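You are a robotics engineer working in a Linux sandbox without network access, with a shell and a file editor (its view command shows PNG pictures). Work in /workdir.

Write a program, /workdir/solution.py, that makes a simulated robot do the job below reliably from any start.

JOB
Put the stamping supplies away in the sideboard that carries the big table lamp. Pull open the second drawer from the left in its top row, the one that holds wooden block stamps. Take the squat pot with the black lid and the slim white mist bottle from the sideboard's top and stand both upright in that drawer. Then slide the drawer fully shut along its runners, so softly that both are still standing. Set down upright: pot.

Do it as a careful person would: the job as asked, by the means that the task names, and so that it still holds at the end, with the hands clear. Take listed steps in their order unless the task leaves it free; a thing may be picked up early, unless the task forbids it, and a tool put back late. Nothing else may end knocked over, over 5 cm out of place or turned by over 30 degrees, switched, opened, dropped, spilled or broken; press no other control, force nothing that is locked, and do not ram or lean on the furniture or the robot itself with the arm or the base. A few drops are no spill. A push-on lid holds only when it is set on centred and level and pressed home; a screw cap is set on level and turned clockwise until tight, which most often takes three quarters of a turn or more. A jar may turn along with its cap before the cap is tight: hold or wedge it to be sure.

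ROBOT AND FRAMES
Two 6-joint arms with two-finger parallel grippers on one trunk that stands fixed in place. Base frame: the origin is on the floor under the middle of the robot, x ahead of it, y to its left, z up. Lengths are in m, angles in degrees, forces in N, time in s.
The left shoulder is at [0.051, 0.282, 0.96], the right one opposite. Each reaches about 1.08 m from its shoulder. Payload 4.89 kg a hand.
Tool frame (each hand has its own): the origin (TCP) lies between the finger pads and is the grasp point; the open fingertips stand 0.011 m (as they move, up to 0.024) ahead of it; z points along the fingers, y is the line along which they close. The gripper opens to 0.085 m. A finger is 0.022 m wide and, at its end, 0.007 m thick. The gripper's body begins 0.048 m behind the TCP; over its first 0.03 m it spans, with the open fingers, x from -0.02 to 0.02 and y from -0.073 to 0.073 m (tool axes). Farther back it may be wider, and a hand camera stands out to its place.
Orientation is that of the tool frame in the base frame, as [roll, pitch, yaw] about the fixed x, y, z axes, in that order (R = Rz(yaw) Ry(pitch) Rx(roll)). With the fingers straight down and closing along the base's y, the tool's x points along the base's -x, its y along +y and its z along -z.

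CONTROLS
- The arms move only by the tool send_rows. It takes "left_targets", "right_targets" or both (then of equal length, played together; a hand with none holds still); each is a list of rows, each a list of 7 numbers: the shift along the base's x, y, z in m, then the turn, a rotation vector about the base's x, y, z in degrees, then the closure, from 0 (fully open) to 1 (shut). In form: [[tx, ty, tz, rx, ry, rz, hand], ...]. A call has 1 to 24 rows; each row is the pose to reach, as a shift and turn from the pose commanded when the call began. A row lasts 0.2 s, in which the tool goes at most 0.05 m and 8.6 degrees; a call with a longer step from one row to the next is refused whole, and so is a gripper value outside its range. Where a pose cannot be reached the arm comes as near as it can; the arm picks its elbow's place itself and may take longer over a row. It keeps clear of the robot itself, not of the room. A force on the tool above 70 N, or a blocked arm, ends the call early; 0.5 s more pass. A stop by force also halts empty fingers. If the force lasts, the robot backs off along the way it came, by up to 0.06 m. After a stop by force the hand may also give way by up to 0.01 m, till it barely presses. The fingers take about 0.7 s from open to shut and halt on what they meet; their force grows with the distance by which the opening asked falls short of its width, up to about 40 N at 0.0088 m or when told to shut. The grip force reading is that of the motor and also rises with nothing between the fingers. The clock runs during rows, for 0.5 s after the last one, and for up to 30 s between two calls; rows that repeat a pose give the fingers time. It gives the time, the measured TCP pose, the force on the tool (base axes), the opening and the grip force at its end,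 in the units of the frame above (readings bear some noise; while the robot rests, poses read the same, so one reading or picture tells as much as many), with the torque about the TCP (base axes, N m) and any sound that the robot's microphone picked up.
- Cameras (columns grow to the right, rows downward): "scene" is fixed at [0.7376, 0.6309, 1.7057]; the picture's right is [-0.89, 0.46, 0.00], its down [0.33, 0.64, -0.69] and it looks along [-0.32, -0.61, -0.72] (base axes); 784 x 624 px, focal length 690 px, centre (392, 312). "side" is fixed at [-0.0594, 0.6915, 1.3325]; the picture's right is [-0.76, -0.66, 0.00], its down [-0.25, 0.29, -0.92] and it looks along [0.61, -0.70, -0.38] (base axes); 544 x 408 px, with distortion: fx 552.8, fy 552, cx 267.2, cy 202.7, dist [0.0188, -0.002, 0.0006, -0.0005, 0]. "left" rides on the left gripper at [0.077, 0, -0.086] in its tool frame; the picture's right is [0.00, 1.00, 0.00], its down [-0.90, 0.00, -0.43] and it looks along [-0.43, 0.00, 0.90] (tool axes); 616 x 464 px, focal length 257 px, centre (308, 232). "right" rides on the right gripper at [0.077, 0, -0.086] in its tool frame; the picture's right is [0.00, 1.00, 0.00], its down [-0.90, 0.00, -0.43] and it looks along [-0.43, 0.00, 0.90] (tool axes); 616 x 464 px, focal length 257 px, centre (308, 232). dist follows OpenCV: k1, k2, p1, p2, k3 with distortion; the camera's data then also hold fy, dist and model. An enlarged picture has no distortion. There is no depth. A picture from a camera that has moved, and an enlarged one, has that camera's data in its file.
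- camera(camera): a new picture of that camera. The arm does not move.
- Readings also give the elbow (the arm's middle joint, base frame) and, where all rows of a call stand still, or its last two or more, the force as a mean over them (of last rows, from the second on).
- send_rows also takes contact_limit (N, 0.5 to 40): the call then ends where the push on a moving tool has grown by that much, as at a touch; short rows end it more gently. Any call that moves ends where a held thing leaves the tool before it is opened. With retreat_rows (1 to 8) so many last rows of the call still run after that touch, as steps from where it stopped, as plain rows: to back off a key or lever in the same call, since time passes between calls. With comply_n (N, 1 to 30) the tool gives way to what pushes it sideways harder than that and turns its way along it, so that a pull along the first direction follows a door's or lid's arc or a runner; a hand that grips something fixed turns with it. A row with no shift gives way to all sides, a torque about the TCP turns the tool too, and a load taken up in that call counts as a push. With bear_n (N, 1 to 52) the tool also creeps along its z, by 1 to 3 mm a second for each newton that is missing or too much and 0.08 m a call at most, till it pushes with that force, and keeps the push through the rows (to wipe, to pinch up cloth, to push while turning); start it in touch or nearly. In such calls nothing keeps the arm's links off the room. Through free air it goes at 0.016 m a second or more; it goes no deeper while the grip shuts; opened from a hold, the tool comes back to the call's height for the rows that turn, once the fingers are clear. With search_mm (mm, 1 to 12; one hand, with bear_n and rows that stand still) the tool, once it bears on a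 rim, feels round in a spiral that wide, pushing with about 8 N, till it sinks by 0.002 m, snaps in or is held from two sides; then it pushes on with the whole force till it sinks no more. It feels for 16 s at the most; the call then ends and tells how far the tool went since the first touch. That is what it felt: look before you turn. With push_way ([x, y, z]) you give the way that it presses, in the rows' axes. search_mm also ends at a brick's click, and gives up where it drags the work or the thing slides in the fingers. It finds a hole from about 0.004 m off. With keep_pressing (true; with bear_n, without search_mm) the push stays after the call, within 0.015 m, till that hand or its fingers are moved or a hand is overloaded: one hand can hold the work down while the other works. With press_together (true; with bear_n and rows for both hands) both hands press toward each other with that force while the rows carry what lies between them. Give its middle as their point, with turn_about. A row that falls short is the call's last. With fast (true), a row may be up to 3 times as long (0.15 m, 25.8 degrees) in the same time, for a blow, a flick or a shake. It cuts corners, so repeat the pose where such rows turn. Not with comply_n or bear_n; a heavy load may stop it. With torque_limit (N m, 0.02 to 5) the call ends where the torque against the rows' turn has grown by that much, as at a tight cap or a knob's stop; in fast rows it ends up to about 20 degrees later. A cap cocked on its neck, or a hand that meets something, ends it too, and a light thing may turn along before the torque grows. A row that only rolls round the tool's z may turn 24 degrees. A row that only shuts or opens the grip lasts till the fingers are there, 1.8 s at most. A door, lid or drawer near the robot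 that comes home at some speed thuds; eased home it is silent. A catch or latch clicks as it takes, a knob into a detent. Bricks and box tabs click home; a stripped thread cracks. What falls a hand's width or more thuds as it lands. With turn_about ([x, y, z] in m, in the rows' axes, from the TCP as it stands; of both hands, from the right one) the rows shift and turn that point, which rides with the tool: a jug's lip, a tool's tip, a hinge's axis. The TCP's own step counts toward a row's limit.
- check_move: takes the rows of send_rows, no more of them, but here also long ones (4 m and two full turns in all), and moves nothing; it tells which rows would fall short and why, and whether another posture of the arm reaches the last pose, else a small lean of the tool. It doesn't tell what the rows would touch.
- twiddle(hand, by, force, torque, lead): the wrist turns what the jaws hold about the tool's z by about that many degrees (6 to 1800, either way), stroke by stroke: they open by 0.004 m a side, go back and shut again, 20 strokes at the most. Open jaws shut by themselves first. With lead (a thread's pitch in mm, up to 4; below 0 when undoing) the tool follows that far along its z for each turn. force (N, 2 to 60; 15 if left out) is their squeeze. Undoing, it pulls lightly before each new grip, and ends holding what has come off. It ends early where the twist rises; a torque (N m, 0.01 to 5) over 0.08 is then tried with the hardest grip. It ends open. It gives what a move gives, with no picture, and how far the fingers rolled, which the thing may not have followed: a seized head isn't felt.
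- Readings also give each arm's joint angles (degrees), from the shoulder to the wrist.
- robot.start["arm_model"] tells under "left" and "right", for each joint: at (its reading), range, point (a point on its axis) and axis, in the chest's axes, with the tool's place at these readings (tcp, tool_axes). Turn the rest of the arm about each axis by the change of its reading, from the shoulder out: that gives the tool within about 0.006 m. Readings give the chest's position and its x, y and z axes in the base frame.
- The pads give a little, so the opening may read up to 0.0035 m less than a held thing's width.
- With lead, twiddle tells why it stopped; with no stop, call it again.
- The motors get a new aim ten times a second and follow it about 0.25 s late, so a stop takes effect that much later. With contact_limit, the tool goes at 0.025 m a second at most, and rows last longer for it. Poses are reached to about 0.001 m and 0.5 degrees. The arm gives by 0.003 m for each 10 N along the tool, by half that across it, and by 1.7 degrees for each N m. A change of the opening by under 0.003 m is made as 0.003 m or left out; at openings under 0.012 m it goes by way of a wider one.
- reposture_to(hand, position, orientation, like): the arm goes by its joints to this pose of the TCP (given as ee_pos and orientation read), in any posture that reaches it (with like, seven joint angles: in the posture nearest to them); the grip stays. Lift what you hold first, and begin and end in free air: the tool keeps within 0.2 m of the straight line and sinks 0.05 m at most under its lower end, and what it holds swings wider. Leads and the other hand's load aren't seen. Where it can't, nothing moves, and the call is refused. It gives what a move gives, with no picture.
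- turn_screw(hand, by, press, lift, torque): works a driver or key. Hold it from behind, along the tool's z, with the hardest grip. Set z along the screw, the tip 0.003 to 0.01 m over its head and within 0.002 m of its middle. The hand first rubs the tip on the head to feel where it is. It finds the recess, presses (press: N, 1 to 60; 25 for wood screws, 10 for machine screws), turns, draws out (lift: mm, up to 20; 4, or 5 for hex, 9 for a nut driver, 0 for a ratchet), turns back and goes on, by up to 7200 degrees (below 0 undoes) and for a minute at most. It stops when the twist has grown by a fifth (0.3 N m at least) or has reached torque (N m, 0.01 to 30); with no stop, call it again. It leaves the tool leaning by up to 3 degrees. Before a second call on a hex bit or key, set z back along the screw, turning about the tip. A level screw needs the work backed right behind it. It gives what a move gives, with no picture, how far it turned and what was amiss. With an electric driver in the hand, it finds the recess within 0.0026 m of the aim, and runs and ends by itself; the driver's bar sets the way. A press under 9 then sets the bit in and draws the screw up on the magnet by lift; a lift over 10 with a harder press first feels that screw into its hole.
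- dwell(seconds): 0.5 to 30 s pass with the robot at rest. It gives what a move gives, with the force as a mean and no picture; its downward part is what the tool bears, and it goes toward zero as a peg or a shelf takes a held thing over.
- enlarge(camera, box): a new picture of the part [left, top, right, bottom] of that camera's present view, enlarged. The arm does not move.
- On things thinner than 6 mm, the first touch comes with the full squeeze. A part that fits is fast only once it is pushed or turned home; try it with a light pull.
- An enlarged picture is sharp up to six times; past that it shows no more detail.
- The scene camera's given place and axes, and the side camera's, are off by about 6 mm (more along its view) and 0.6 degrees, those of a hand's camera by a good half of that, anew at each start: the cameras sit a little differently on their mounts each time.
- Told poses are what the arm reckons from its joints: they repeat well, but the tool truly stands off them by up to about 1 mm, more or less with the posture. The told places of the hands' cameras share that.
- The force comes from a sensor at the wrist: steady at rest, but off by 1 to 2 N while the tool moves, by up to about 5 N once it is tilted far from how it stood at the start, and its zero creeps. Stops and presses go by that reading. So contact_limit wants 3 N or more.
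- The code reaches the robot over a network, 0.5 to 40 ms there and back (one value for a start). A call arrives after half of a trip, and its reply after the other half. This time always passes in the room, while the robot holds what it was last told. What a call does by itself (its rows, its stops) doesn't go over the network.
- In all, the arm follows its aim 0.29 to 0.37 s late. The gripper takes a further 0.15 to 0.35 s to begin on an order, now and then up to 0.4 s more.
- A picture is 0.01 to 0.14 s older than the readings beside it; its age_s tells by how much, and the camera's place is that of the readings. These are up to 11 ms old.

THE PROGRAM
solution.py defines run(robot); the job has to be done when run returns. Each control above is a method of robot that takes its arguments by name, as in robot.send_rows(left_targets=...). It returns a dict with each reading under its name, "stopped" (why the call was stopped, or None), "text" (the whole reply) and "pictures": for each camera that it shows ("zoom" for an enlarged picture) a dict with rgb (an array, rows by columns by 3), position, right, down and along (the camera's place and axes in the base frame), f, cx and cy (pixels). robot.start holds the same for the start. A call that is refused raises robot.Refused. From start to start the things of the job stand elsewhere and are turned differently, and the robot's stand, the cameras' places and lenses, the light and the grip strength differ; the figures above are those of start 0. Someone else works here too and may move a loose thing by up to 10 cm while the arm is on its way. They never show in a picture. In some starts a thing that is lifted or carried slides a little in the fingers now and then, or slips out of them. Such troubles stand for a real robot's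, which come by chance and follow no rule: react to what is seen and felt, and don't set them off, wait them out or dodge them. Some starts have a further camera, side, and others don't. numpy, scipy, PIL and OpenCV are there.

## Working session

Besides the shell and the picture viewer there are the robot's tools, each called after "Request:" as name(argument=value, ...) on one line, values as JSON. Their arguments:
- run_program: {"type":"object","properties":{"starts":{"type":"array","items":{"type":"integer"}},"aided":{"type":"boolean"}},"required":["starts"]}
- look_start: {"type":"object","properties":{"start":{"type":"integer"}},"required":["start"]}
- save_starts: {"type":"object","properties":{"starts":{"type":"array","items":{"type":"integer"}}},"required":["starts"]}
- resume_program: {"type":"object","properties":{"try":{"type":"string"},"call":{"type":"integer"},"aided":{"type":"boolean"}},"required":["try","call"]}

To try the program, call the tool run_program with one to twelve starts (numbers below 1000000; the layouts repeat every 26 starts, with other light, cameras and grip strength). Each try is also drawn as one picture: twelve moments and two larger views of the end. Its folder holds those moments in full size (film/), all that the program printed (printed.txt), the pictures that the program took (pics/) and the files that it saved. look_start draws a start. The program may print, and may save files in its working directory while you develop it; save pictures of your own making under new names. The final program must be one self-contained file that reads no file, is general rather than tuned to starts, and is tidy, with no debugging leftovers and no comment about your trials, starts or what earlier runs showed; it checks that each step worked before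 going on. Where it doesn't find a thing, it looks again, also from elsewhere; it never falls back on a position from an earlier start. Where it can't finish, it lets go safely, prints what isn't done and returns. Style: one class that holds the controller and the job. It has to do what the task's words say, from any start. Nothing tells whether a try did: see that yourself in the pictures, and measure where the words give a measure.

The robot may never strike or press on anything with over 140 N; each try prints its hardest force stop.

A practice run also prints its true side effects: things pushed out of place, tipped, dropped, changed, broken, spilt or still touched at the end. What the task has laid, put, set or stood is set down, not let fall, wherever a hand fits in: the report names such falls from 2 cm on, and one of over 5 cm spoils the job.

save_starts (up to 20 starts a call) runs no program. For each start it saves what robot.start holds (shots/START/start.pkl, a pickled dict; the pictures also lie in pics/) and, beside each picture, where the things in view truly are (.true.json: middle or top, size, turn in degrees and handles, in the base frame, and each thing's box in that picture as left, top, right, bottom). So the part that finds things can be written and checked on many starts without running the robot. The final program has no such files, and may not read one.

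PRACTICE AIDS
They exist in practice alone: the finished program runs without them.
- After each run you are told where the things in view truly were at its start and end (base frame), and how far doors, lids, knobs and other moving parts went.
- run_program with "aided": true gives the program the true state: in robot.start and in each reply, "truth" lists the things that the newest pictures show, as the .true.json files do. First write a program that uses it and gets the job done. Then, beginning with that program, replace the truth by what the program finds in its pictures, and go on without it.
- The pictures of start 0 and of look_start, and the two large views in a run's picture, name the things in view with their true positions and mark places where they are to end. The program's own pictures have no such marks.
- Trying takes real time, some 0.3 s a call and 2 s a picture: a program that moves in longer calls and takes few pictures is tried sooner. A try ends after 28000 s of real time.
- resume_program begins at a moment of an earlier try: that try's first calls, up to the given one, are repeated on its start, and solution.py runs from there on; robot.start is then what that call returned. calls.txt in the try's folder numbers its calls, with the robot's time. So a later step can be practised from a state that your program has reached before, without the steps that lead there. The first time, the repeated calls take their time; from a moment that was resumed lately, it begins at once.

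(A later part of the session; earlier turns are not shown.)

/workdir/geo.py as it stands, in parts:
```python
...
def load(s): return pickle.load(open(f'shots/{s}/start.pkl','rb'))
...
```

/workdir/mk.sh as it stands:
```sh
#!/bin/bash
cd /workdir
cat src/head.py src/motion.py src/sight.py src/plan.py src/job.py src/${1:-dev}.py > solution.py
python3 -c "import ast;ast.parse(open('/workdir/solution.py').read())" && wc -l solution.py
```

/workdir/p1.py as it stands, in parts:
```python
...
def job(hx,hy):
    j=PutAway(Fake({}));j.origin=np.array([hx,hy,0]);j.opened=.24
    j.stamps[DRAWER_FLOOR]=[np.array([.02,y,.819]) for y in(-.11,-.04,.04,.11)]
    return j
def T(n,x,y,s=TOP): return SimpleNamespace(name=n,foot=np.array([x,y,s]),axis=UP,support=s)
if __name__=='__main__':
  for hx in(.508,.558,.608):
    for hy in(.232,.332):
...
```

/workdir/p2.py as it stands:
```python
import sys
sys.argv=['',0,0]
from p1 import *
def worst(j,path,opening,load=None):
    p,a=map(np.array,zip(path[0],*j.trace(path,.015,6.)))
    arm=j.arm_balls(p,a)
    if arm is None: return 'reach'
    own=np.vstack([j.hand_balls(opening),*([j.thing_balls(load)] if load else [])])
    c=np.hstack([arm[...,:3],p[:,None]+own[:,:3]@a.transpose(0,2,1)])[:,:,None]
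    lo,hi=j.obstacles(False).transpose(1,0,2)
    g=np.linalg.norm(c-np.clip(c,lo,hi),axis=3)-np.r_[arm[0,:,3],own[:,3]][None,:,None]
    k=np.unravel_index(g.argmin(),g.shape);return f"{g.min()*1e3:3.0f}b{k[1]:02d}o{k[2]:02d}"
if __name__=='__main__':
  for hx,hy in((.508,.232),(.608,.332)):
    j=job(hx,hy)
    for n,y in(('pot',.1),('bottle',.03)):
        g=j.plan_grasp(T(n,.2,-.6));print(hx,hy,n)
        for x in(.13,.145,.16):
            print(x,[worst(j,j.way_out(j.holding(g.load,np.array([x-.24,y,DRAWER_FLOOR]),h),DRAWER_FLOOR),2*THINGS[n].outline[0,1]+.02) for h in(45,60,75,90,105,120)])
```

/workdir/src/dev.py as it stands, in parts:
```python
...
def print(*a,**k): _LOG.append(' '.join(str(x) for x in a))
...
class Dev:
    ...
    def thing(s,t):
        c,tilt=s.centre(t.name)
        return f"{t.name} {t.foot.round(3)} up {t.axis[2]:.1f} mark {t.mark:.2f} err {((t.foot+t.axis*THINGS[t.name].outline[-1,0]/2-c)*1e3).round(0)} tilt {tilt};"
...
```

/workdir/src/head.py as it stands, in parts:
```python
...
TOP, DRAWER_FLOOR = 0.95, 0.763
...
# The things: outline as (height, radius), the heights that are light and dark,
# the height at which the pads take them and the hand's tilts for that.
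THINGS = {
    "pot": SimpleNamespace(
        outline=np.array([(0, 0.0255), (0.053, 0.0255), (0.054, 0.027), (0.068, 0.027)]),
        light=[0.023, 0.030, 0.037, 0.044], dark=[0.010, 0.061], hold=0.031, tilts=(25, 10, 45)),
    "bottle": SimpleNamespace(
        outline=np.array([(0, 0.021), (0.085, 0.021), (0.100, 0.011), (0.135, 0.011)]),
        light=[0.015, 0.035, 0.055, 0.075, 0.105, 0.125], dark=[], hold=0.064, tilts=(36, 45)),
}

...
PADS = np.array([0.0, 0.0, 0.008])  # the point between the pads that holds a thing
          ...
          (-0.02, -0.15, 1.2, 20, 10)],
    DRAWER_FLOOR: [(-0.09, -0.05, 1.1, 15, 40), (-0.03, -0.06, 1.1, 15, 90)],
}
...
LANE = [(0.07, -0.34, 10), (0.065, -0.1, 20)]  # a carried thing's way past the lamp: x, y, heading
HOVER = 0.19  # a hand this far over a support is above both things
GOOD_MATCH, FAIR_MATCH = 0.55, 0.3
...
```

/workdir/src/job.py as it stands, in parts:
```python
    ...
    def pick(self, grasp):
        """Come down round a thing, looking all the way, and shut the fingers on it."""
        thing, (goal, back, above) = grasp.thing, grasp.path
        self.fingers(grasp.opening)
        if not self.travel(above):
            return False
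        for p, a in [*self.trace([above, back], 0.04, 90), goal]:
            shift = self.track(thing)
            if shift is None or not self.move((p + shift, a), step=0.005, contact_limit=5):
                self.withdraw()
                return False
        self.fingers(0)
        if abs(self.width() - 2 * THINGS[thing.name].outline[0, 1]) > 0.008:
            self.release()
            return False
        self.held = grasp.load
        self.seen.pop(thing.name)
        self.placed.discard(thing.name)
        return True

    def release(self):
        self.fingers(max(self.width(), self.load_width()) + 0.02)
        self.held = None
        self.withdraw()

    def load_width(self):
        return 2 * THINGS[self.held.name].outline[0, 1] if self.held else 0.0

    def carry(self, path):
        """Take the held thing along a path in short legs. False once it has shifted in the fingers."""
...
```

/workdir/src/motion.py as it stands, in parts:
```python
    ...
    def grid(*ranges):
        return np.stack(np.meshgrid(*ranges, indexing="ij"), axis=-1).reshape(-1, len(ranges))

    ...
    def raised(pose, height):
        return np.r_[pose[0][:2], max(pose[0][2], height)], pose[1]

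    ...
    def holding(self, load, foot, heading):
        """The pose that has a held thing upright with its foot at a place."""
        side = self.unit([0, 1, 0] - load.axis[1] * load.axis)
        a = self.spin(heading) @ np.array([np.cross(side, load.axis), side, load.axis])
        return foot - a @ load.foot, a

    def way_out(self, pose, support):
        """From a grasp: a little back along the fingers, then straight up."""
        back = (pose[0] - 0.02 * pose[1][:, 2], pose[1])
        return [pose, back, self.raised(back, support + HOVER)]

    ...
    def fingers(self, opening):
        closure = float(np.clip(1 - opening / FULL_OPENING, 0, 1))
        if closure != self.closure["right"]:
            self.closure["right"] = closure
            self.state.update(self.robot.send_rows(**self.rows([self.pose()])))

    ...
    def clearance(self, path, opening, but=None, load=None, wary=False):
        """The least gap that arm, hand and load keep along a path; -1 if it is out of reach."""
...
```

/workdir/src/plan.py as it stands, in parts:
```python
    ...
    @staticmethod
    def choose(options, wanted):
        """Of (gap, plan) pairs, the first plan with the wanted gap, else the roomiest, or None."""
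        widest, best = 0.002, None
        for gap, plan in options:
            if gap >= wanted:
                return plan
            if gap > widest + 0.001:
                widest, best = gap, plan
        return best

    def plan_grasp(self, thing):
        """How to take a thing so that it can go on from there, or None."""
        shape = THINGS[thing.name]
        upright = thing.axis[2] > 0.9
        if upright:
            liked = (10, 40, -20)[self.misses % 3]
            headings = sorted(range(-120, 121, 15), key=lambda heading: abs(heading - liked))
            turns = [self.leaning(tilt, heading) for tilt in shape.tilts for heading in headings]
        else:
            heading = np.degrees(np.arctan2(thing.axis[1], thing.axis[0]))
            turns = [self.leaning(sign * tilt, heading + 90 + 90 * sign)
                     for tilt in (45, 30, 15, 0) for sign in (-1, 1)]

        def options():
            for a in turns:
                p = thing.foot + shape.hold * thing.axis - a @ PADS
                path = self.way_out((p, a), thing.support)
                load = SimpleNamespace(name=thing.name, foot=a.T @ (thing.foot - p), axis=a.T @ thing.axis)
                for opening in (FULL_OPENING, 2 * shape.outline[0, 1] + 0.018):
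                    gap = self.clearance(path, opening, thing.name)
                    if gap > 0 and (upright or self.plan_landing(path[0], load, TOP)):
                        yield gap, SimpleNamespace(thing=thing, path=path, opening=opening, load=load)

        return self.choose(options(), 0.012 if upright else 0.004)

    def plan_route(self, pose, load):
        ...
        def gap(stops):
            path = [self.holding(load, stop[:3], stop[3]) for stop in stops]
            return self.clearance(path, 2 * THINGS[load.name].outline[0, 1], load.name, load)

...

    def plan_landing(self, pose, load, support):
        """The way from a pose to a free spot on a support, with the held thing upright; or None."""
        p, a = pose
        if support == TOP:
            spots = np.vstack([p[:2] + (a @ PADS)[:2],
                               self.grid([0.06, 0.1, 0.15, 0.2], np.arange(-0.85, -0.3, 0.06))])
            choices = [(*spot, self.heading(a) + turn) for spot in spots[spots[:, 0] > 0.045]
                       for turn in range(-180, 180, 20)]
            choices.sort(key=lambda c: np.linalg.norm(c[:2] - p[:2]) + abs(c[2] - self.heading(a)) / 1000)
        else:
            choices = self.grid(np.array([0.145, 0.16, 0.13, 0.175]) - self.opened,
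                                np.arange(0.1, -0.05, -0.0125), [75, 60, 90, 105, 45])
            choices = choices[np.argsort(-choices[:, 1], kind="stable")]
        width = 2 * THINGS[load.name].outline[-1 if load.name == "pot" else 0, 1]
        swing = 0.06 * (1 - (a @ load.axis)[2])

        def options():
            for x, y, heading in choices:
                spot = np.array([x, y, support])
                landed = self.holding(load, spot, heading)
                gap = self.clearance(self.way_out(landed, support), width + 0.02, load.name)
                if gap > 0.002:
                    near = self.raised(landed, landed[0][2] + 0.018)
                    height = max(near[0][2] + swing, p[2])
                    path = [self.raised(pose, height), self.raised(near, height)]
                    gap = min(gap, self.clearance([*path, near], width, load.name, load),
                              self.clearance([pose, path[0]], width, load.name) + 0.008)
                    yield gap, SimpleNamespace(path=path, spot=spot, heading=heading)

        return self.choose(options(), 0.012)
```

```bash
cd /workdir && cat > p3.py <<'EOF'
from p2 import *
for hx,hy in((.508,.332),(.608,.332),(.508,.232)):
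    j=job(hx,hy)
    for n in('pot','bottle'):
        g=j.plan_grasp(T(n,.2,-.6));print(hx,hy,n)
        P=j.holding(g.load,np.array([.065,-.1,.97]),20)
        for y in(.1,.075,.05,.0):
          for x in(.13,):
            o=[]
            for h in(85,95,105,115):
                L=j.holding(g.load,np.array([x-.24,y,DRAWER_FLOOR]),h);near=j.raised(L,L[0][2]+.018)
                o+=[worst(j,j.way_out(L,DRAWER_FLOOR),2*THINGS[n].outline[0,1]+.02)+' '+worst(j,[P,j.raised(near,P[0][2]),near],.05,g.load)]
            print(x,y,o)
EOF
python3 p3.py
```

```text
0.508 0.332 pot
0.13 0.1 [' -2b02o07  12b31o07', '  7b02o07  17b31o07', '  7b05o00  18b33o10', '  8b05o00  18b33o10']
0.13 0.075 [' -2b02o07  12b31o07', '  7b02o07  17b31o07', ' 10b05o00  18b33o10', '  9b05o00  18b33o10']
0.13 0.05 [' -2b02o07  12b31o07', '  7b02o07  17b31o07', ' 12b05o00  18b33o10', ' 11b05o00  18b33o10']
0.13 0.0 ['  4b12o08  12b31o07', '  4b12o08  12b12o08', '  8b12o08  16b12o08', ' 15b12o08  18b33o10']
0.508 0.332 bottle
0.13 0.1 ['-12b02o07   5b02o07', '  3b02o07  18b31o07', '  1b05o00  18b33o10', '  6b05o00  18b33o10']
0.13 0.075 ['-12b02o07   6b02o07', '  2b02o07  18b31o07', '  4b05o00  18b33o10', '  8b05o00  18b33o10']
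0.13 0.05 ['-11b02o07   7b02o07', '  3b02o07  18b31o07', '  7b05o00  18b33o10', '  9b05o00  18b33o10']
0.13 0.0 [' -9b12o08   2b12o08', ' -9b12o08   2b12o08', ' -5b12o08   6b12o08', '  3b12o08  14b12o08']
0.608 0.332 pot
0.13 0.1 [' -0b02o07  12b31o07', '  7b02o07  17b31o07', ' 17b31o07 reach', 'reach reach']
0.13 0.075 [' -0b02o07  12b31o07', '  7b02o07  17b31o07', ' 17b31o07  18b33o10', ' 20b05o00 reach']
0.13 0.05 ['  1b02o07  12b31o07', '  7b02o07  17b31o07', ' 17b31o07  18b33o10', ' 21b22o10  18b33o10']
0.13 0.0 ['  4b12o08  12b31o07', '  4b12o08  12b12o08', '  8b12o08  16b12o08', ' 15b12o08  18b33o10']
0.608 0.332 bottle
0.13 0.1 ['-10b02o07   8b02o07', '  1b02o07  18b31o07', ' 15b05o00  18b33o10', ' 14b05o00 reach']
0.13 0.075 [' -9b02o07   9b02o07', '  2b02o07  18b31o07', ' 18b05o00  18b33o10', ' 17b05o00  18b33o10']
0.13 0.05 [' -8b02o07  10b02o07', '  2b02o07  18b31o07', ' 21b02o07  18b33o10', ' 20b05o00  18b33o10']
0.13 0.0 [' -9b12o08   2b12o08', ' -9b12o08   2b12o08', ' -5b12o08   6b12o08', '  3b12o08  14b12o08']
0.508 0.232 pot
0.13 0.1 [' -1b02o07  12b31o07', '  7b02o07  17b31o07', ' 17b31o07  18b33o10', ' 16b05o00  18b33o10']
0.13 0.075 [' -0b02o07  12b31o07', '  7b02o07  17b31o07', ' 17b31o07  18b33o10', ' 18b05o00  18b33o10']
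0.13 0.05 ['  0b02o07  12b31o07', '  7b02o07  17b31o07', ' 17b31o07  18b33o10', ' 21b22o10  18b33o10']
0.13 0.0 ['  4b12o08  12b31o07', '  4b12o08  12b12o08', '  8b12o08  16b12o08', ' 15b12o08  18b33o10']
0.508 0.232 bottle
0.13 0.1 ['-10b02o07   8b02o07', '  1b02o07  18b31o07', ' 14b05o00  18b33o10', ' 14b05o00  18b33o10']
0.13 0.075 ['-10b02o07   8b02o07', '  1b02o07  18b31o07', ' 18b05o00  18b33o10', ' 17b05o00  18b33o10']
0.13 0.05 [' -9b02o07   9b02o07', '  2b02o07  18b31o07', ' 21b02o07  18b33o10', ' 20b05o00  18b33o10']
0.13 0.0 [' -9b12o08   2b12o08', ' -9b12o08   2b12o08', ' -5b12o08   6b12o08', '  3b12o08  14b12o08']
```

```bash
cd /workdir && python3 - <<'EOF'
s=open('/workdir/src/plan.py').read()
i=s.index('    def plan_landing(')
s=s[:i]+'''    def plan_landing(self, pose, load, support):
        """The way from a pose to a free spot on a support, with the held thing upright; or None."""
        p, a = pose
        width = THINGS[load.name].width
        swing = 0.06 * (1 - (a @ load.axis)[2])

        def options(choices):
            for x, y, heading in choices:
                spot = np.array([x, y, support])
                landed = self.holding(load, spot, heading)
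                gap = self.clearance(self.way_out(landed, support), width + 0.02, load.name)
                if gap > 0:
                    near = self.raised(landed, landed[0][2] + 0.018)
                    height = max(near[0][2] + swing, p[2])
                    path = [self.raised(pose, height), self.raised(near, height)]
                    gap = min(gap, self.clearance([*path, near], width, load.name, load),
                              self.clearance([pose, path[0]], width, load.name) + 0.008)
                    yield gap, SimpleNamespace(path=path, spot=spot, heading=heading)

        if support == TOP:
            here = (p + a @ PADS)[:2]
            spots = np.vstack([here, self.grid([0.06, 0.1, 0.15, 0.2], np.arange(-0.85, -0.3, 0.06))])
            spots = sorted(spots[spots[:, 0] > 0.045], key=lambda spot: np.linalg.norm(spot - here))
            headings = self.heading(a) + np.array(sorted(range(-180, 180, 20), key=abs))
            groups = [self.grid([x], [y], headings) for x, y in spots]
        else:
            depths = np.array([0.13, 0.145, 0.12, 0.16, 0.175]) - self.opened
            groups = [self.grid(depths, [y], [105, 112, 98, 120, 90, 75]) for y in DRAWER_SPOTS]
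        return next(filter(None, (self.choose(options(group), 0.015, 0.005) for group in groups)), None)
'''
s=s.replace('''    def choose(options, wanted):
        """Of (gap, plan) pairs, the first plan with the wanted gap, else the roomiest, or None."""
        widest, best = 0.002, None
        for gap, plan in options:
            if gap >= wanted:
                return plan
            if gap > widest + 0.001:
                widest, best = gap, plan
        return best
''','''    def choose(options, wanted, least):
        """Of (gap, plan) pairs, the first plan with the wanted gap, else the roomiest, or None."""
        best = None
        for gap, plan in options:
            if gap >= wanted:
                return plan
            if gap > least:
                least, best = gap + 0.001, plan
        return best
''')
s=s.replace("self.choose(options(), 0.012 if upright else 0.004)","self.choose(options(), 0.012 if upright else 0.004, 0.002)")
s=s.replace("2 * shape.outline[0, 1] + 0.018","shape.width + 0.016").replace("2 * THINGS[load.name].outline[0, 1]","THINGS[load.name].width")
open('/workdir/src/plan.py','w').write(s)
s=open('/workdir/src/head.py').read()
s=s.replace("light=[0.023, 0.030, 0.037, 0.044], dark=[0.010, 0.061], hold=0.031, tilts=(25, 10, 45)),","light=[0.023, 0.030, 0.037, 0.044], dark=[0.010, 0.061],\n        width=0.054, hold=0.031, tilts=(25, 10, 45)),")
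s=s.replace("dark=[], hold=0.064, tilts=(36, 45)),","dark=[],\n        width=0.042, hold=0.064, tilts=(36, 45)),")
s=s.replace("# the height at which the pads take them and the hand's tilts for that.","# the width, the height at which the pads take them and the hand's tilts for that.")
s=s.replace("HOVER = 0.19","DRAWER_SPOTS = (0.1, 0.085, 0.025, 0.04, 0.01, 0.07, 0.055, -0.005)  # y; the far ones are filled first\nHOVER = 0.19")
s=s.replace("(-0.03, -0.06, 1.1, 15, 90)","(-0.055, -0.06, 1.1, 15, 90)")
open('/workdir/src/head.py','w').write(s)
s=open('/workdir/src/job.py').read()
s=s.replace("2 * THINGS[thing.name].outline[0, 1]) > 0.008","THINGS[thing.name].width) > 0.008")
s=s.replace("""        self.fingers(max(self.width(), self.load_width()) + 0.02)
""","""        self.fingers((THINGS[self.held.name].width if self.held else self.width()) + 0.02)
""")
s=s.replace("""    def load_width(self):
        return 2 * THINGS[self.held.name].outline[0, 1] if self.held else 0.0

""","")
open('/workdir/src/job.py','w').write(s)
EOF
sed -i 's/^  for hx in(.508,.558,.608):/  for hx in():/' p1.py
python3 p1.py 1 300 > /tmp/p1.txt; grep -c . /tmp/p1.txt; grep "NO" /tmp/p1.txt; grep -o "lift [0-9.]*" /tmp/p1.txt | sort | uniq -c;  grep -o "[a-z]* h.*" /tmp/p1.txt | tr '|' '\n' | sed -E 's/^ ?([a-z]+) .*-> (\[.*\]) ([0-9]+).*/\1 \2 \3/' | sort | uniq -c; grep -o "gap [0-9.]*" /tmp/p1.txt | sort | uniq -c | head -8; grep -o "[0-9.]*s$" /tmp/p1.txt | sort -n | tail -3
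```

```text
300
[0.61 0.25] [[0.37, -0.87], [0.17, -0.84]] bottle h15 t36 o0.09 gap 0.022 lift 0.02 n3 -> [-0.11  0.1 ] 105 | NOGRASP 0.1s
    599 lift 0.02
      1  NOGRASP 0.1s
      2 bottle [-0.095  0.1  ] 120
    239 bottle [-0.11   0.025] 105
      1 bottle [-0.11   0.025] 120
     28 bottle [-0.11   0.025] 98
     19 bottle [-0.11  0.1 ] 105
     11 bottle [-0.11  0.1 ] 120
      2 pot [-0.095  0.1  ] 98
     29 pot [-0.11   0.025] 105
      1 pot [-0.11   0.025] 98
    183 pot [-0.11  0.1 ] 105
     12 pot [-0.11  0.1 ] 98
      1 pot [-0.12   0.025] 105
     71 pot [-0.12  0.1 ] 120
      4 gap 0.012
     17 gap 0.013
     10 gap 0.014
     14 gap 0.015
      9 gap 0.016
      7 gap 0.017
      5 gap 0.018
      7 gap 0.019
1.4s
1.5s
1.7s
```

```bash
cd /workdir && ./mk.sh
```

```text
980 solution.py
```

Request:
run_program(starts=[0,1], aided=true)

```text
start 0: the program ran to its end; ended at 194 s after 122 calls; force stops 0; side effects: none; picture: runs/009_start0/film.png
truly, at the start (base frame, m): lamp sideboard second upper drawer middle [0.76, 0.282, 0.813], slid to 0.0 (shut 0.0, open 0.26); primer pot middle [0.667, -0.353, 0.984], turned -145.0 degrees; ink mist bottle middle [0.728, -0.453, 1.017], turned -138.0 degrees; table lamp middle [0.84, 0.255, 1.162], turned -90.0 degrees; table lamp cord middle [0.82, 0.447, 0.964]
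truly, at the end (base frame, m): lamp sideboard second upper drawer middle [0.76, 0.282, 0.813], slid to 0.0 (shut 0.0, open 0.26); primer pot middle [0.738, 0.381, 0.797], turned -55.0 degrees; ink mist bottle middle [0.738, 0.305, 0.83], turned -48.0 degrees; table lamp switch middle [0.839, 0.129, 1.01], turned to -12.0 degrees (shut -12.0, open 12.0); table lamp middle [0.84, 0.255, 1.162], turned -90.0 degrees; lamp sideboard third upper drawer middle [0.76, -0.081, 0.813], slid to 0.0 (shut 0.0, open 0.26); table lamp cord middle [0.82, 0.447, 0.964]; lamp sideboard second lower drawer middle [0.76, 0.282, 0.635], slid to 0.0 (shut 0.0, open 0.26)
truly, parts that move: lamp sideboard second upper drawer slides from 0 (shut) to 260 (open) mm: 0 at the start, 0 to 238.7 on the way, 0 at the end; lamp sideboard second lower drawer slides from 0 (shut) to 260 (open) mm: 0 at the start, 0 to 0 on the way, 0 at the end; lamp sideboard third upper drawer slides from 0 (shut) to 260 (open) mm: 0 at the start, 0 to 0 on the way, 0 at the end; lamp sideboard first upper drawer slides from 0 (shut) to 260 (open) mm: 0 at the start, 0 to 0 on the way, 0 at the end; table lamp switch turns from -12 (shut) to 12 (open) degrees: -12 at the start, -12 to -12 on the way, -12 at the end; lamp sideboard fourth upper drawer slides from 0 (shut) to 260 (open) mm: 0 at the start, 0 to 0 on the way, 0 at the end; digit 1 key slides from 0 (shut) to 9 (open) mm: -0 at the start, -0 to -0 on the way, -0 at the end; letter q key slides from 0 (shut) to 9 (open) mm: -0 at the start, -0 to -0 on the way, -0 at the end
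The pot and the bottle stand in the drawer, and it is shut.

start 1: the program ran to its end; ended at 202 s after 131 calls; force stops 0; side effects: none; picture: runs/009_start1/film.png
truly, at the start (base frame, m): lamp sideboard second upper drawer middle [0.76, 0.282, 0.813], slid to 0.0 (shut 0.0, open 0.26); primer pot middle [0.7, -0.571, 0.984], turned 89.0 degrees; ink mist bottle middle [0.873, -0.5, 1.017], turned -1.0 degrees; table lamp middle [0.84, 0.255, 1.162], turned -90.0 degrees; table lamp cord middle [0.82, 0.447, 0.964]
truly, at the end (base frame, m): lamp sideboard second upper drawer middle [0.76, 0.282, 0.813], slid to 0.0 (shut 0.0, open 0.26); primer pot middle [0.738, 0.382, 0.797], turned -151.0 degrees; ink mist bottle middle [0.738, 0.309, 0.83], turned 91.0 degrees; table lamp switch middle [0.839, 0.129, 1.01], turned to -12.0 degrees (shut -12.0, open 12.0); table lamp middle [0.84, 0.255, 1.162], turned -90.0 degrees; lamp sideboard third upper drawer middle [0.76, -0.081, 0.813], slid to 0.0 (shut 0.0, open 0.26); table lamp cord middle [0.82, 0.447, 0.964]; lamp sideboard second lower drawer middle [0.76, 0.282, 0.635], slid to 0.0 (shut 0.0, open 0.26)
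truly, parts that move: lamp sideboard second upper drawer slides from 0 (shut) to 260 (open) mm: 0 at the start, 0 to 240.2 on the way, 0 at the end; lamp sideboard second lower drawer slides from 0 (shut) to 260 (open) mm: 0 at the start, 0 to 0 on the way, 0 at the end; lamp sideboard third upper drawer slides from 0 (shut) to 260 (open) mm: 0 at the start, 0 to 0 on the way, 0 at the end; lamp sideboard first upper drawer slides from 0 (shut) to 260 (open) mm: 0 at the start, 0 to 0 on the way, 0 at the end; table lamp switch turns from -12 (shut) to 12 (open) degrees: -12 at the start, -12 to -12 on the way, -12 at the end; digit 1 key slides from 0 (shut) to 9 (open) mm: -0 at the start, -0 to -0 on the way, -0 at the end; letter q key slides from 0 (shut) to 9 (open) mm: -0 at the start, -0 to -0 on the way, -0 at the end; letter a key slides from 0 (shut) to 9 (open) mm: -0 at the start, -0 to -0 on the way, -0 at the end
The pot and the bottle stand in the drawer, and it is shut.
```

```bash
cd /workdir && cut -c1-230 runs/009_start1/log.txt | sed -E 's/ q \[[^]]*\]//'
```

```text
# 1 t 2.7 l 9 [0.3602 0.45   1.2697] F [-0.2, -0.8, -0.6] w 0.0851 
  2 see_handle_row [[0.61, 0.645, 0.86], [0.61, 0.281, 0.86], [0.609, -0.084, 0.86]] 
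# 3 t 7.0 l 17 [0.1499 0.7198 1.3005] F [0.2, 0.1, 0.0] w 0.0851 
 3 find_sideboard True 
# 4 t 8.4 r 1 [-0.1852 -0.4914  1.2709] F [0.7, -0.2, -0.5] w 0.0344 
# 6 t 12.5 r 17 [-0.048  -0.0509  0.9079] F [-1.5, -0.2, 1.0] w 0.0344 
  7 calibrate True [ 0.005  -0.0008 -0.0028] 
# 8 t 13.9 r 1 [-0.0481 -0.0508  0.9079] F [-1.8, 0.1, 1.1] w 0.0284 
# 10 t 15.2 r 3 [-0.0368 -0.0391  0.8968] F [-2.2, -0.3, 1.0] w 0.0284 
  11 see_handle [-0.0006  0.0015  0.86  ] 
# 12 t 18.5 r 13 [-0.0025 -0.0027  0.8625] F [-1.5, -0.1, 1.4] w 0.0284 
# 13 t 20.0 r 1 [-0.0025 -0.0026  0.8624] F [-1.3, 0.0, 1.1] w 0.0115 
  13 take_handle True 
# 14 t 25.1 r 22 [-0.2386 -0.0029  0.8623] F [7.8, 1.9, 0.8] w 0.0115 
# 15 t 26.3 r 3 [-0.2426 -0.003   0.8626] F [8.0, 2.7, 1.2] w 0.0115 
# 16 t 28.2 r 1 [-0.2426 -0.003   0.8626] F [-1.7, 0.6, 1.0] w 0.0281 
# 17 t 30.5 r 8 [-0.2804 -0.0395  0.8965] F [-1.6, 0.1, 1.5] w 0.0284 
# 19 t 31.8 r 3 [-0.277  -0.039   0.8968] F [-1.9, -0.1, 1.5] w 0.0281 
   20 see_handle [-0.2407 -0.0001  0.86  ] 
  20 gauge_drawer True 0.2407 0.92 
# 22 t 37.3 r 24 [-0.1212 -0.0481  1.1002] F [-0.4, -0.1, -0.1] w 0.0284 
# 23 t 38.8 r 4 [-0.0896 -0.0504  1.0996] F [-0.2, -0.3, 0.6] w 0.0281 
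  24 note_stamps [[0.02, 0.04, 0.82], [0.02, 0.11, 0.82], [0.02, -0.11, 0.82]] 
 24 open_drawer True 
# 25 t 40.5 r 1 [-0.0896 -0.0504  1.0998] F [-0.1, -0.2, 0.0] w 0.0848 
# 27 t 44.6 r 17 [ 0.0304 -0.5996  1.3   ] F [-0.5, 0.9, 0.1] w 0.0848 
  28 recognise pot [ 0.093 -0.857  0.95 ] up 1.0 mark 0.72 err [ 2. -4.  0.] tilt 0; bottle [ 0.265 -0.784  0.95 ] up 1.0 mark 0.71 err [ 1. -2.  1.] tilt 0; 
  28 note_stamps [[0.33, -0.56, 0.98]] 
  28 plan_grasp pot heading -15 tilt 25 open 0.07 
  28 plan_grasp bottle heading 15 tilt 36 open 0.085 
  28 plan_route [[0.093, -0.857, 0.97, -15.0], [0.07, -0.34, 0.97, 10.0], [0.065, -0.1, 0.97, 20.0]] 
  28 plan_route [[0.265, -0.784, 0.97, 15.0], [0.07, -0.34, 0.97, 10.0], [0.065, -0.1, 0.97, 20.0]] 
# 29 t 46.7 r 1 [ 0.0303 -0.5993  1.2999] F [-0.6, 0.9, 0.3] w 0.07 
# 31 t 49.4 r 10 [ 0.0811 -0.8544  1.1401] F [0.6, -0.3, 0.0] w 0.07 
   32 track [-0.0016  0.003   0.    ] pot [ 0.091 -0.854  0.95 ] up 1.0 mark 0.90 err [ 0. -1.  0.] tilt 0; 
# 33 t 51.6 r 7 [ 0.0795 -0.851   1.1069] F [0.7, 0.3, 0.2] w 0.07 
   34 track [-0.0014  0.0031  0.    ] pot [ 0.091 -0.854  0.95 ] up 1.0 mark 0.90 err [ 0. -1.  0.] tilt 0; 
# 35 t 53.8 r 7 [ 0.0796 -0.8511  1.0729] F [0.5, 0.1, 0.2] w 0.07 
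   36 track [-0.0023  0.0033  0.    ] pot [ 0.09  -0.854  0.95 ] up 1.0 mark 0.88 err [-1. -1.  0.] tilt 0; 
# 37 t 55.9 r 7 [ 0.0789 -0.8507  1.0395] F [0.2, 0.0, -0.5] w 0.07 
   38 track [-0.0023  0.0032  0.    ] pot [ 0.09  -0.854  0.95 ] up 1.0 mark 0.85 err [-1. -1.  0.] tilt 0; 
# 39 t 58.1 r 7 [ 0.0791 -0.8507  1.007 ] F [0.2, -0.5, 0.1] w 0.07 
   40 track [-0.0016  0.0033  0.    ] pot [ 0.091 -0.854  0.95 ] up 1.0 mark 0.84 err [ 0. -1.  0.] tilt 0; 
# 41 t 59.9 r 5 [ 0.0875 -0.853   0.9884] F [0.2, -0.4, -0.2] w 0.07 
# 42 t 62.0 r 1 [ 0.0875 -0.8528  0.9886] F [-0.1, -0.3, 0.0] w 0.0527 
  42 pick True 
  42 plan_route [[0.091, -0.854, 0.97, -14.942], [0.07, -0.34, 0.97, 10.0], [0.065, -0.1, 0.97, 20.0]] 
# 43 t 63.5 r 4 [ 0.0879 -0.8528  1.008 ] F [0.0, 0.7, -2.3] w 0.0527 
   44 see_hold True len 0.031 tilt 0 true [-1. -0.  6.] 0 err [0. 0. 1.] fit 0.90 [0.0275 0.3781] 
# 45 t 66.0 r 9 [ 0.0829 -0.7511  1.0083] F [0.5, -0.2, -0.9] w 0.0527 
   46 see_hold True len 0.031 tilt 0 true [-1. -0.  5.] 0 err [0. 0. 0.] fit 0.86 [0.0296 0.7376] 
# 47 t 68.6 r 9 [ 0.079  -0.6472  1.0076] F [-0.4, 0.3, -1.1] w 0.0527 
   48 see_hold True len 0.031 tilt 0 true [-1. -1.  5.] 0 err [0. 1. 0.] fit 0.87 [0.0288 0.2572] 
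# 49 t 71.2 r 9 [ 0.0754 -0.5459  1.0084] F [-0.4, -0.6, -1.7] w 0.0527 
   50 see_hold True len 0.031 tilt 0 true [-1. -0.  5.] 0 err [-0.  0.  0.] fit 0.83 [0.0275 0.3582] 
# 51 t 73.7 r 9 [ 0.0705 -0.4428  1.0089] F [-0.1, -0.6, -1.8] w 0.0527 
   52 see_hold True len 0.031 tilt 0 true [-1. -0.  6.] 0 err [-0.  0.  1.] fit 0.88 [0.0291 0.2198] 
# 53 t 76.5 r 9 [ 0.0666 -0.3409  1.0076] F [-0.2, -0.2, -1.8] w 0.0527 
   54 see_hold True len 0.031 tilt 0 true [-1.  0.  6.] 0 err [ 0. -0.  0.] fit 0.84 [0.0292 0.2259] 
# 55 t 79.2 r 10 [ 0.0641 -0.2209  1.0086] F [0.6, -0.4, -1.7] w 0.0527 
   56 see_hold True len 0.031 tilt 0 true [-1.  0.  5.] 0 err [ 0. -0.  0.] fit 0.89 [0.0297 0.6586] 
# 57 t 82.0 r 10 [ 0.0624 -0.1007  1.0081] F [-1.0, -0.3, -0.7] w 0.0524 
   58 see_hold True len 0.031 tilt 0 true [-1. -0.  5.] 0 err [ 1.  0. -0.] fit 0.92 [0.0303 0.5029] 
  58 carry True 
   58 plan_landing [-0.1107  0.1     0.763 ] 105 
# 59 t 84.4 r 8 [ 0.0051 -0.0353  1.0084] F [-1.0, 0.2, -2.1] w 0.0524 
    60 see_hold True len 0.031 tilt 0 true [-1.  0.  5.] 0 err [0. 0. 0.] fit 0.87 [0.0304 0.5763] 
# 61 t 86.8 r 8 [-0.0526  0.0307  1.0079] F [-0.4, -0.3, -0.5] w 0.0524 
    62 see_hold True len 0.031 tilt 0 true [-1.  0.  6.] 0 err [ 0. -0.  1.] fit 0.93 [0.0264 0.4057] 
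# 63 t 89.2 r 8 [-0.11    0.0966  1.0085] F [-0.6, 0.2, -1.3] w 0.0524 
    64 see_hold True len 0.031 tilt 0 true [-1.  0.  6.] 1 err [ 0. -0.  0.] fit 0.73 [0.0287 0.2641] 
   64 carry True 
# 65 t 92.3 r 12 [-0.11    0.0973  0.8509] F [-0.9, 0.2, -0.8] w 0.0524 
# 66 t 96.8 r 24 [-0.1098  0.0974  0.8015] F [-1.3, 0.3, 1.5] w 0.0524 ["stopped in row 20 (right hand): the force on the tool changed by as much as was asked; the commanded pose now lies on the row
   66 lower True 
# 67 t 98.5 r 1 [-0.1103  0.0969  0.8014] F [-1.3, 0.7, 0.8] w 0.074 
# 68 t 100.0 r 4 [-0.1076  0.089   0.8191] F [-1.3, 0.5, 0.0] w 0.074 
# 69 t 102.2 r 8 [-0.1079  0.0886  0.9534] F [-1.5, -0.2, -0.2] w 0.074 
  69 set_down True 
# 70 t 103.5 r 1 [-0.1078  0.0886  0.9534] F [-1.5, -0.2, -0.2] w 0.0851 
# 72 t 106.6 r 12 [-0.0905 -0.0499  1.0997] F [-0.6, 0.5, -0.3] w 0.0851 
  73 recognise bottle [ 0.265 -0.784  0.95 ] up 1.0 mark 0.71 err [ 1. -2.  1.] tilt 0; pot [-0.109  0.101  0.763] up 1.0 mark 0.93 err [2. 1. 0.] tilt 0; 
  73 note_stamps [[0.02, 0.04, 0.82], [0.02, 0.11, 0.82], [0.02, -0.11, 0.82]] 
  73 plan_grasp bottle heading 15 tilt 36 open 0.085 
  73 plan_route [[0.265, -0.784, 0.97, 15.0], [0.07, -0.34, 0.97, 10.0], [0.065, -0.1, 0.97, 20.0]] 
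# 75 t 112.3 r 24 [ 0.2052 -0.7269  1.1431] F [-0.5, 0.4, -0.1] w 0.0851 
# 76 t 113.5 r 3 [ 0.2498 -0.7887  1.1396] F [-1.0, 0.1, -1.0] w 0.0851 
   77 track [0.003  0.0017 0.    ] bottle [ 0.268 -0.782  0.95 ] up 1.0 mark 0.85 err [ 4. -0.  1.] tilt 0; 
# 78 t 115.7 r 7 [ 0.2523 -0.7863  1.1054] F [-0.7, 0.4, 0.5] w 0.0851 
   79 track [0.0011 0.0012 0.    ] bottle [ 0.266 -0.783  0.95 ] up 1.0 mark 0.89 err [ 2. -1.  1.] tilt 0; 
# 80 t 117.9 r 7 [ 0.2504 -0.7873  1.0714] F [-0.5, -0.4, -0.4] w 0.0851 
   81 track [-0.0014  0.0014  0.    ] bottle [ 0.264 -0.783  0.95 ] up 1.0 mark 0.84 err [-0. -1.  1.] tilt 0; 
# 82 t 120.0 r 7 [ 0.2481 -0.7864  1.037 ] F [-0.7, -0.4, 0.1] w 0.0851 
   83 track [-0.0026  0.001   0.    ] bottle [ 0.263 -0.783  0.95 ] up 1.0 mark 0.86 err [-1. -1.  1.] tilt 0; 
# 84 t 121.6 r 4 [ 0.2575 -0.7838  1.0208] F [-1.0, 0.0, 0.4] w 0.0851 
# 85 t 124.2 r 1 [ 0.2574 -0.7838  1.0209] F [-0.8, -0.1, 0.4] w 0.04 
  85 pick True 
  85 plan_route [[0.262, -0.783, 0.97, 15.282], [0.07, -0.34, 0.97, 10.0], [0.065, -0.1, 0.97, 20.0]] 
# 86 t 125.6 r 4 [ 0.2581 -0.7844  1.0396] F [-1.1, 0.3, -0.9] w 0.04 
   87 see_hold True len 0.064 tilt 0 true [-4.  1.  7.] 0 err [-2. -1.  1.] fit 0.72 [0.088  0.3135] 
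# 88 t 128.2 r 9 [ 0.2192 -0.6952  1.0408] F [-0.3, -0.4, -0.9] w 0.04 
   89 see_hold True len 0.064 tilt 0 true [-4.  0.  6.] 0 err [-2. -1. -0.] fit 0.70 [0.088  0.3198] 
# 90 t 130.8 r 9 [ 0.1802 -0.6069  1.0409] F [-0.9, -0.1, -1.0] w 0.04 
   91 see_hold True len 0.064 tilt 0 true [-4.  0.  6.] 0 err [-2. -1. -0.] fit 0.64 [0.0651 0.5089] 
# 92 t 133.3 r 9 [ 0.1425 -0.5177  1.0403] F [-0.3, -0.7, -1.2] w 0.04 
   93 see_hold True len 0.064 tilt 0 true [-3.  0.  7.] 0 err [-2. -1.  0.] fit 0.66 [0.0648 0.5266] 
# 94 t 135.9 r 9 [ 0.1036 -0.4297  1.0402] F [-0.4, -0.4, -1.8] w 0.04 
   95 see_hold True len 0.064 tilt 0 true [-3.  0.  6.] 0 err [-2. -1.  0.] fit 0.68 [0.0647 0.5637] 
# 96 t 138.5 r 9 [ 0.0663 -0.3409  1.0402] F [-0.3, -0.6, -1.1] w 0.04 
   97 see_hold True len 0.064 tilt 1 true [-4. -0.  6.] 1 err [-2. -0.  0.] fit 0.72 [0.0647 0.5069] 
# 98 t 141.2 r 10 [ 0.0624 -0.2213  1.041 ] F [-0.6, -0.4, -1.1] w 0.04 
   99 see_hold True len 0.064 tilt 1 true [-4.  1.  7.] 0 err [-2. -1.  0.] fit 0.67 [0.0884 0.3169] 
# 100 t 144.0 r 10 [ 0.0607 -0.1009  1.0404] F [-0.1, -0.6, -0.4] w 0.04 
   101 see_hold True len 0.064 tilt 0 true [-3. -0.  7.] 0 err [-2. -0.  0.] fit 0.68 [0.1037 0.2339] 
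  101 carry True 
   101 plan_landing [-0.1107  0.025   0.763 ] 105 
# 102 t 147.0 r 11 [-0.0249 -0.0405  1.0407] F [-1.5, 0.1, -0.6] w 0.04 
    103 see_hold True len 0.064 tilt 0 true [-3.  0.  7.] 0 err [-1. -1.  1.] fit 0.85 [0.0677 0.5702] 
# 104 t 150.0 r 11 [-0.1093  0.02    1.0402] F [-1.5, -0.3, -1.0] w 0.04 
    105 see_hold True len 0.064 tilt 0 true [-3.  0.  6.] 0 err [ 1. -1.  0.] fit 0.71 [0.0673 0.5876] 
   105 carry True 
# 106 t 153.2 r 12 [-0.1093  0.0213  0.8836] F [-1.1, -0.1, -0.4] w 0.04 
# 107 t 157.7 r 24 [-0.1097  0.021   0.8335] F [-1.9, 0.4, 1.3] w 0.04 ["stopped in row 20 (right hand): the force on the tool changed by as much as was asked; the commanded pose now lies on the row
   107 lower True 
# 108 t 159.1 r 1 [-0.1097  0.021   0.8335] F [-1.9, 0.0, 0.5] w 0.0619 
# 109 t 160.6 r 4 [-0.1065  0.0089  0.8494] F [-1.4, 0.1, 0.0] w 0.0619 
# 110 t 162.7 r 7 [-0.1068  0.0097  0.9532] F [-1.6, 0.3, -0.3] w 0.0619 
  110 set_down True 
# 111 t 163.9 r 1 [-0.1068  0.0097  0.9532] F [-1.4, 0.4, -0.3] w 0.0851 
# 113 t 167.0 r 12 [-0.089  -0.0499  1.1002] F [-0.8, 0.2, -0.6] w 0.0851 
  114 recognise bottle [-0.11   0.027  0.763] up 1.0 mark 0.89 err [ 1. -0.  1.] tilt 0; pot [-0.11   0.101  0.763] up 1.0 mark 0.95 err [1. 1. 0.] tilt 0; 
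  114 note_stamps [[0.02, 0.04, 0.82], [0.02, 0.11, 0.82], [0.02, -0.11, 0.82]] 
 114 stow_things True 
# 115 t 169.4 r 1 [-0.0891 -0.05    1.1004] F [-0.6, 0.2, -0.7] w 0.0284 
# 117 t 174.9 r 24 [-0.278  -0.0387  0.9983] F [-2.1, -0.4, 0.5] w 0.0284 
# 118 t 176.5 r 4 [-0.2774 -0.0393  0.8963] F [-1.8, -0.6, 1.1] w 0.0284 
   119 see_handle [-0.2408 -0.0003  0.86  ] 
  119 gauge_drawer True 0.2408 0.83 
# 120 t 179.7 r 12 [-0.2439 -0.0029  0.8632] F [-2.2, 0.0, 1.2] w 0.0284 
# 121 t 181.2 r 1 [-0.2437 -0.0029  0.8634] F [-1.5, 0.2, 2.2] w 0.0115 
  121 take_handle True 
# 122 t 186.6 r 24 [-0.0653 -0.0031  0.8633] F [-11.2, -1.4, 2.2] w 0.0115 
# 123 t 188.7 r 7 [-0.0151 -0.003   0.8632] F [-11.2, -3.4, 1.4] w 0.0115 
# 124 t 193.5 r 24 [-0.0035 -0.0029  0.8632] F [-3.1, -0.2, 1.4] w 0.0115 ["stopped in row 21 (right hand): the force on the tool changed by as much as was asked; the commanded pose now lies on the 
# 125 t 195.2 r 24 [-0.0035 -0.0029  0.8632] F [-2.9, -0.5, 1.5] w 0.0115 ["stopped in row 6 (right hand): the force on the tool changed by as much as was asked; the commanded pose now lies on the r
# 126 t 196.5 r 1 [-0.0036 -0.0029  0.863 ] F [-2.4, -0.9, 0.9] w 0.0284 
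# 127 t 198.8 r 8 [-0.0375 -0.0383  0.8968] F [-1.5, -0.3, 0.7] w 0.0284 
# 129 t 200.0 r 3 [-0.0376 -0.0396  0.8967] F [-1.8, -0.1, 0.9] w 0.0284 
   130 see_handle [-0.0014 -0.0001  0.86  ] 
  130 gauge_drawer True 0.0014 0.82 
# 131 t 201.8 r 5 [-0.0828 -0.0874  0.9414] F [-2.3, 0.5, 0.3] w 0.0284 
 131 shut_drawer True 
The pot and the bottle stand in the drawer, and it is shut.
```

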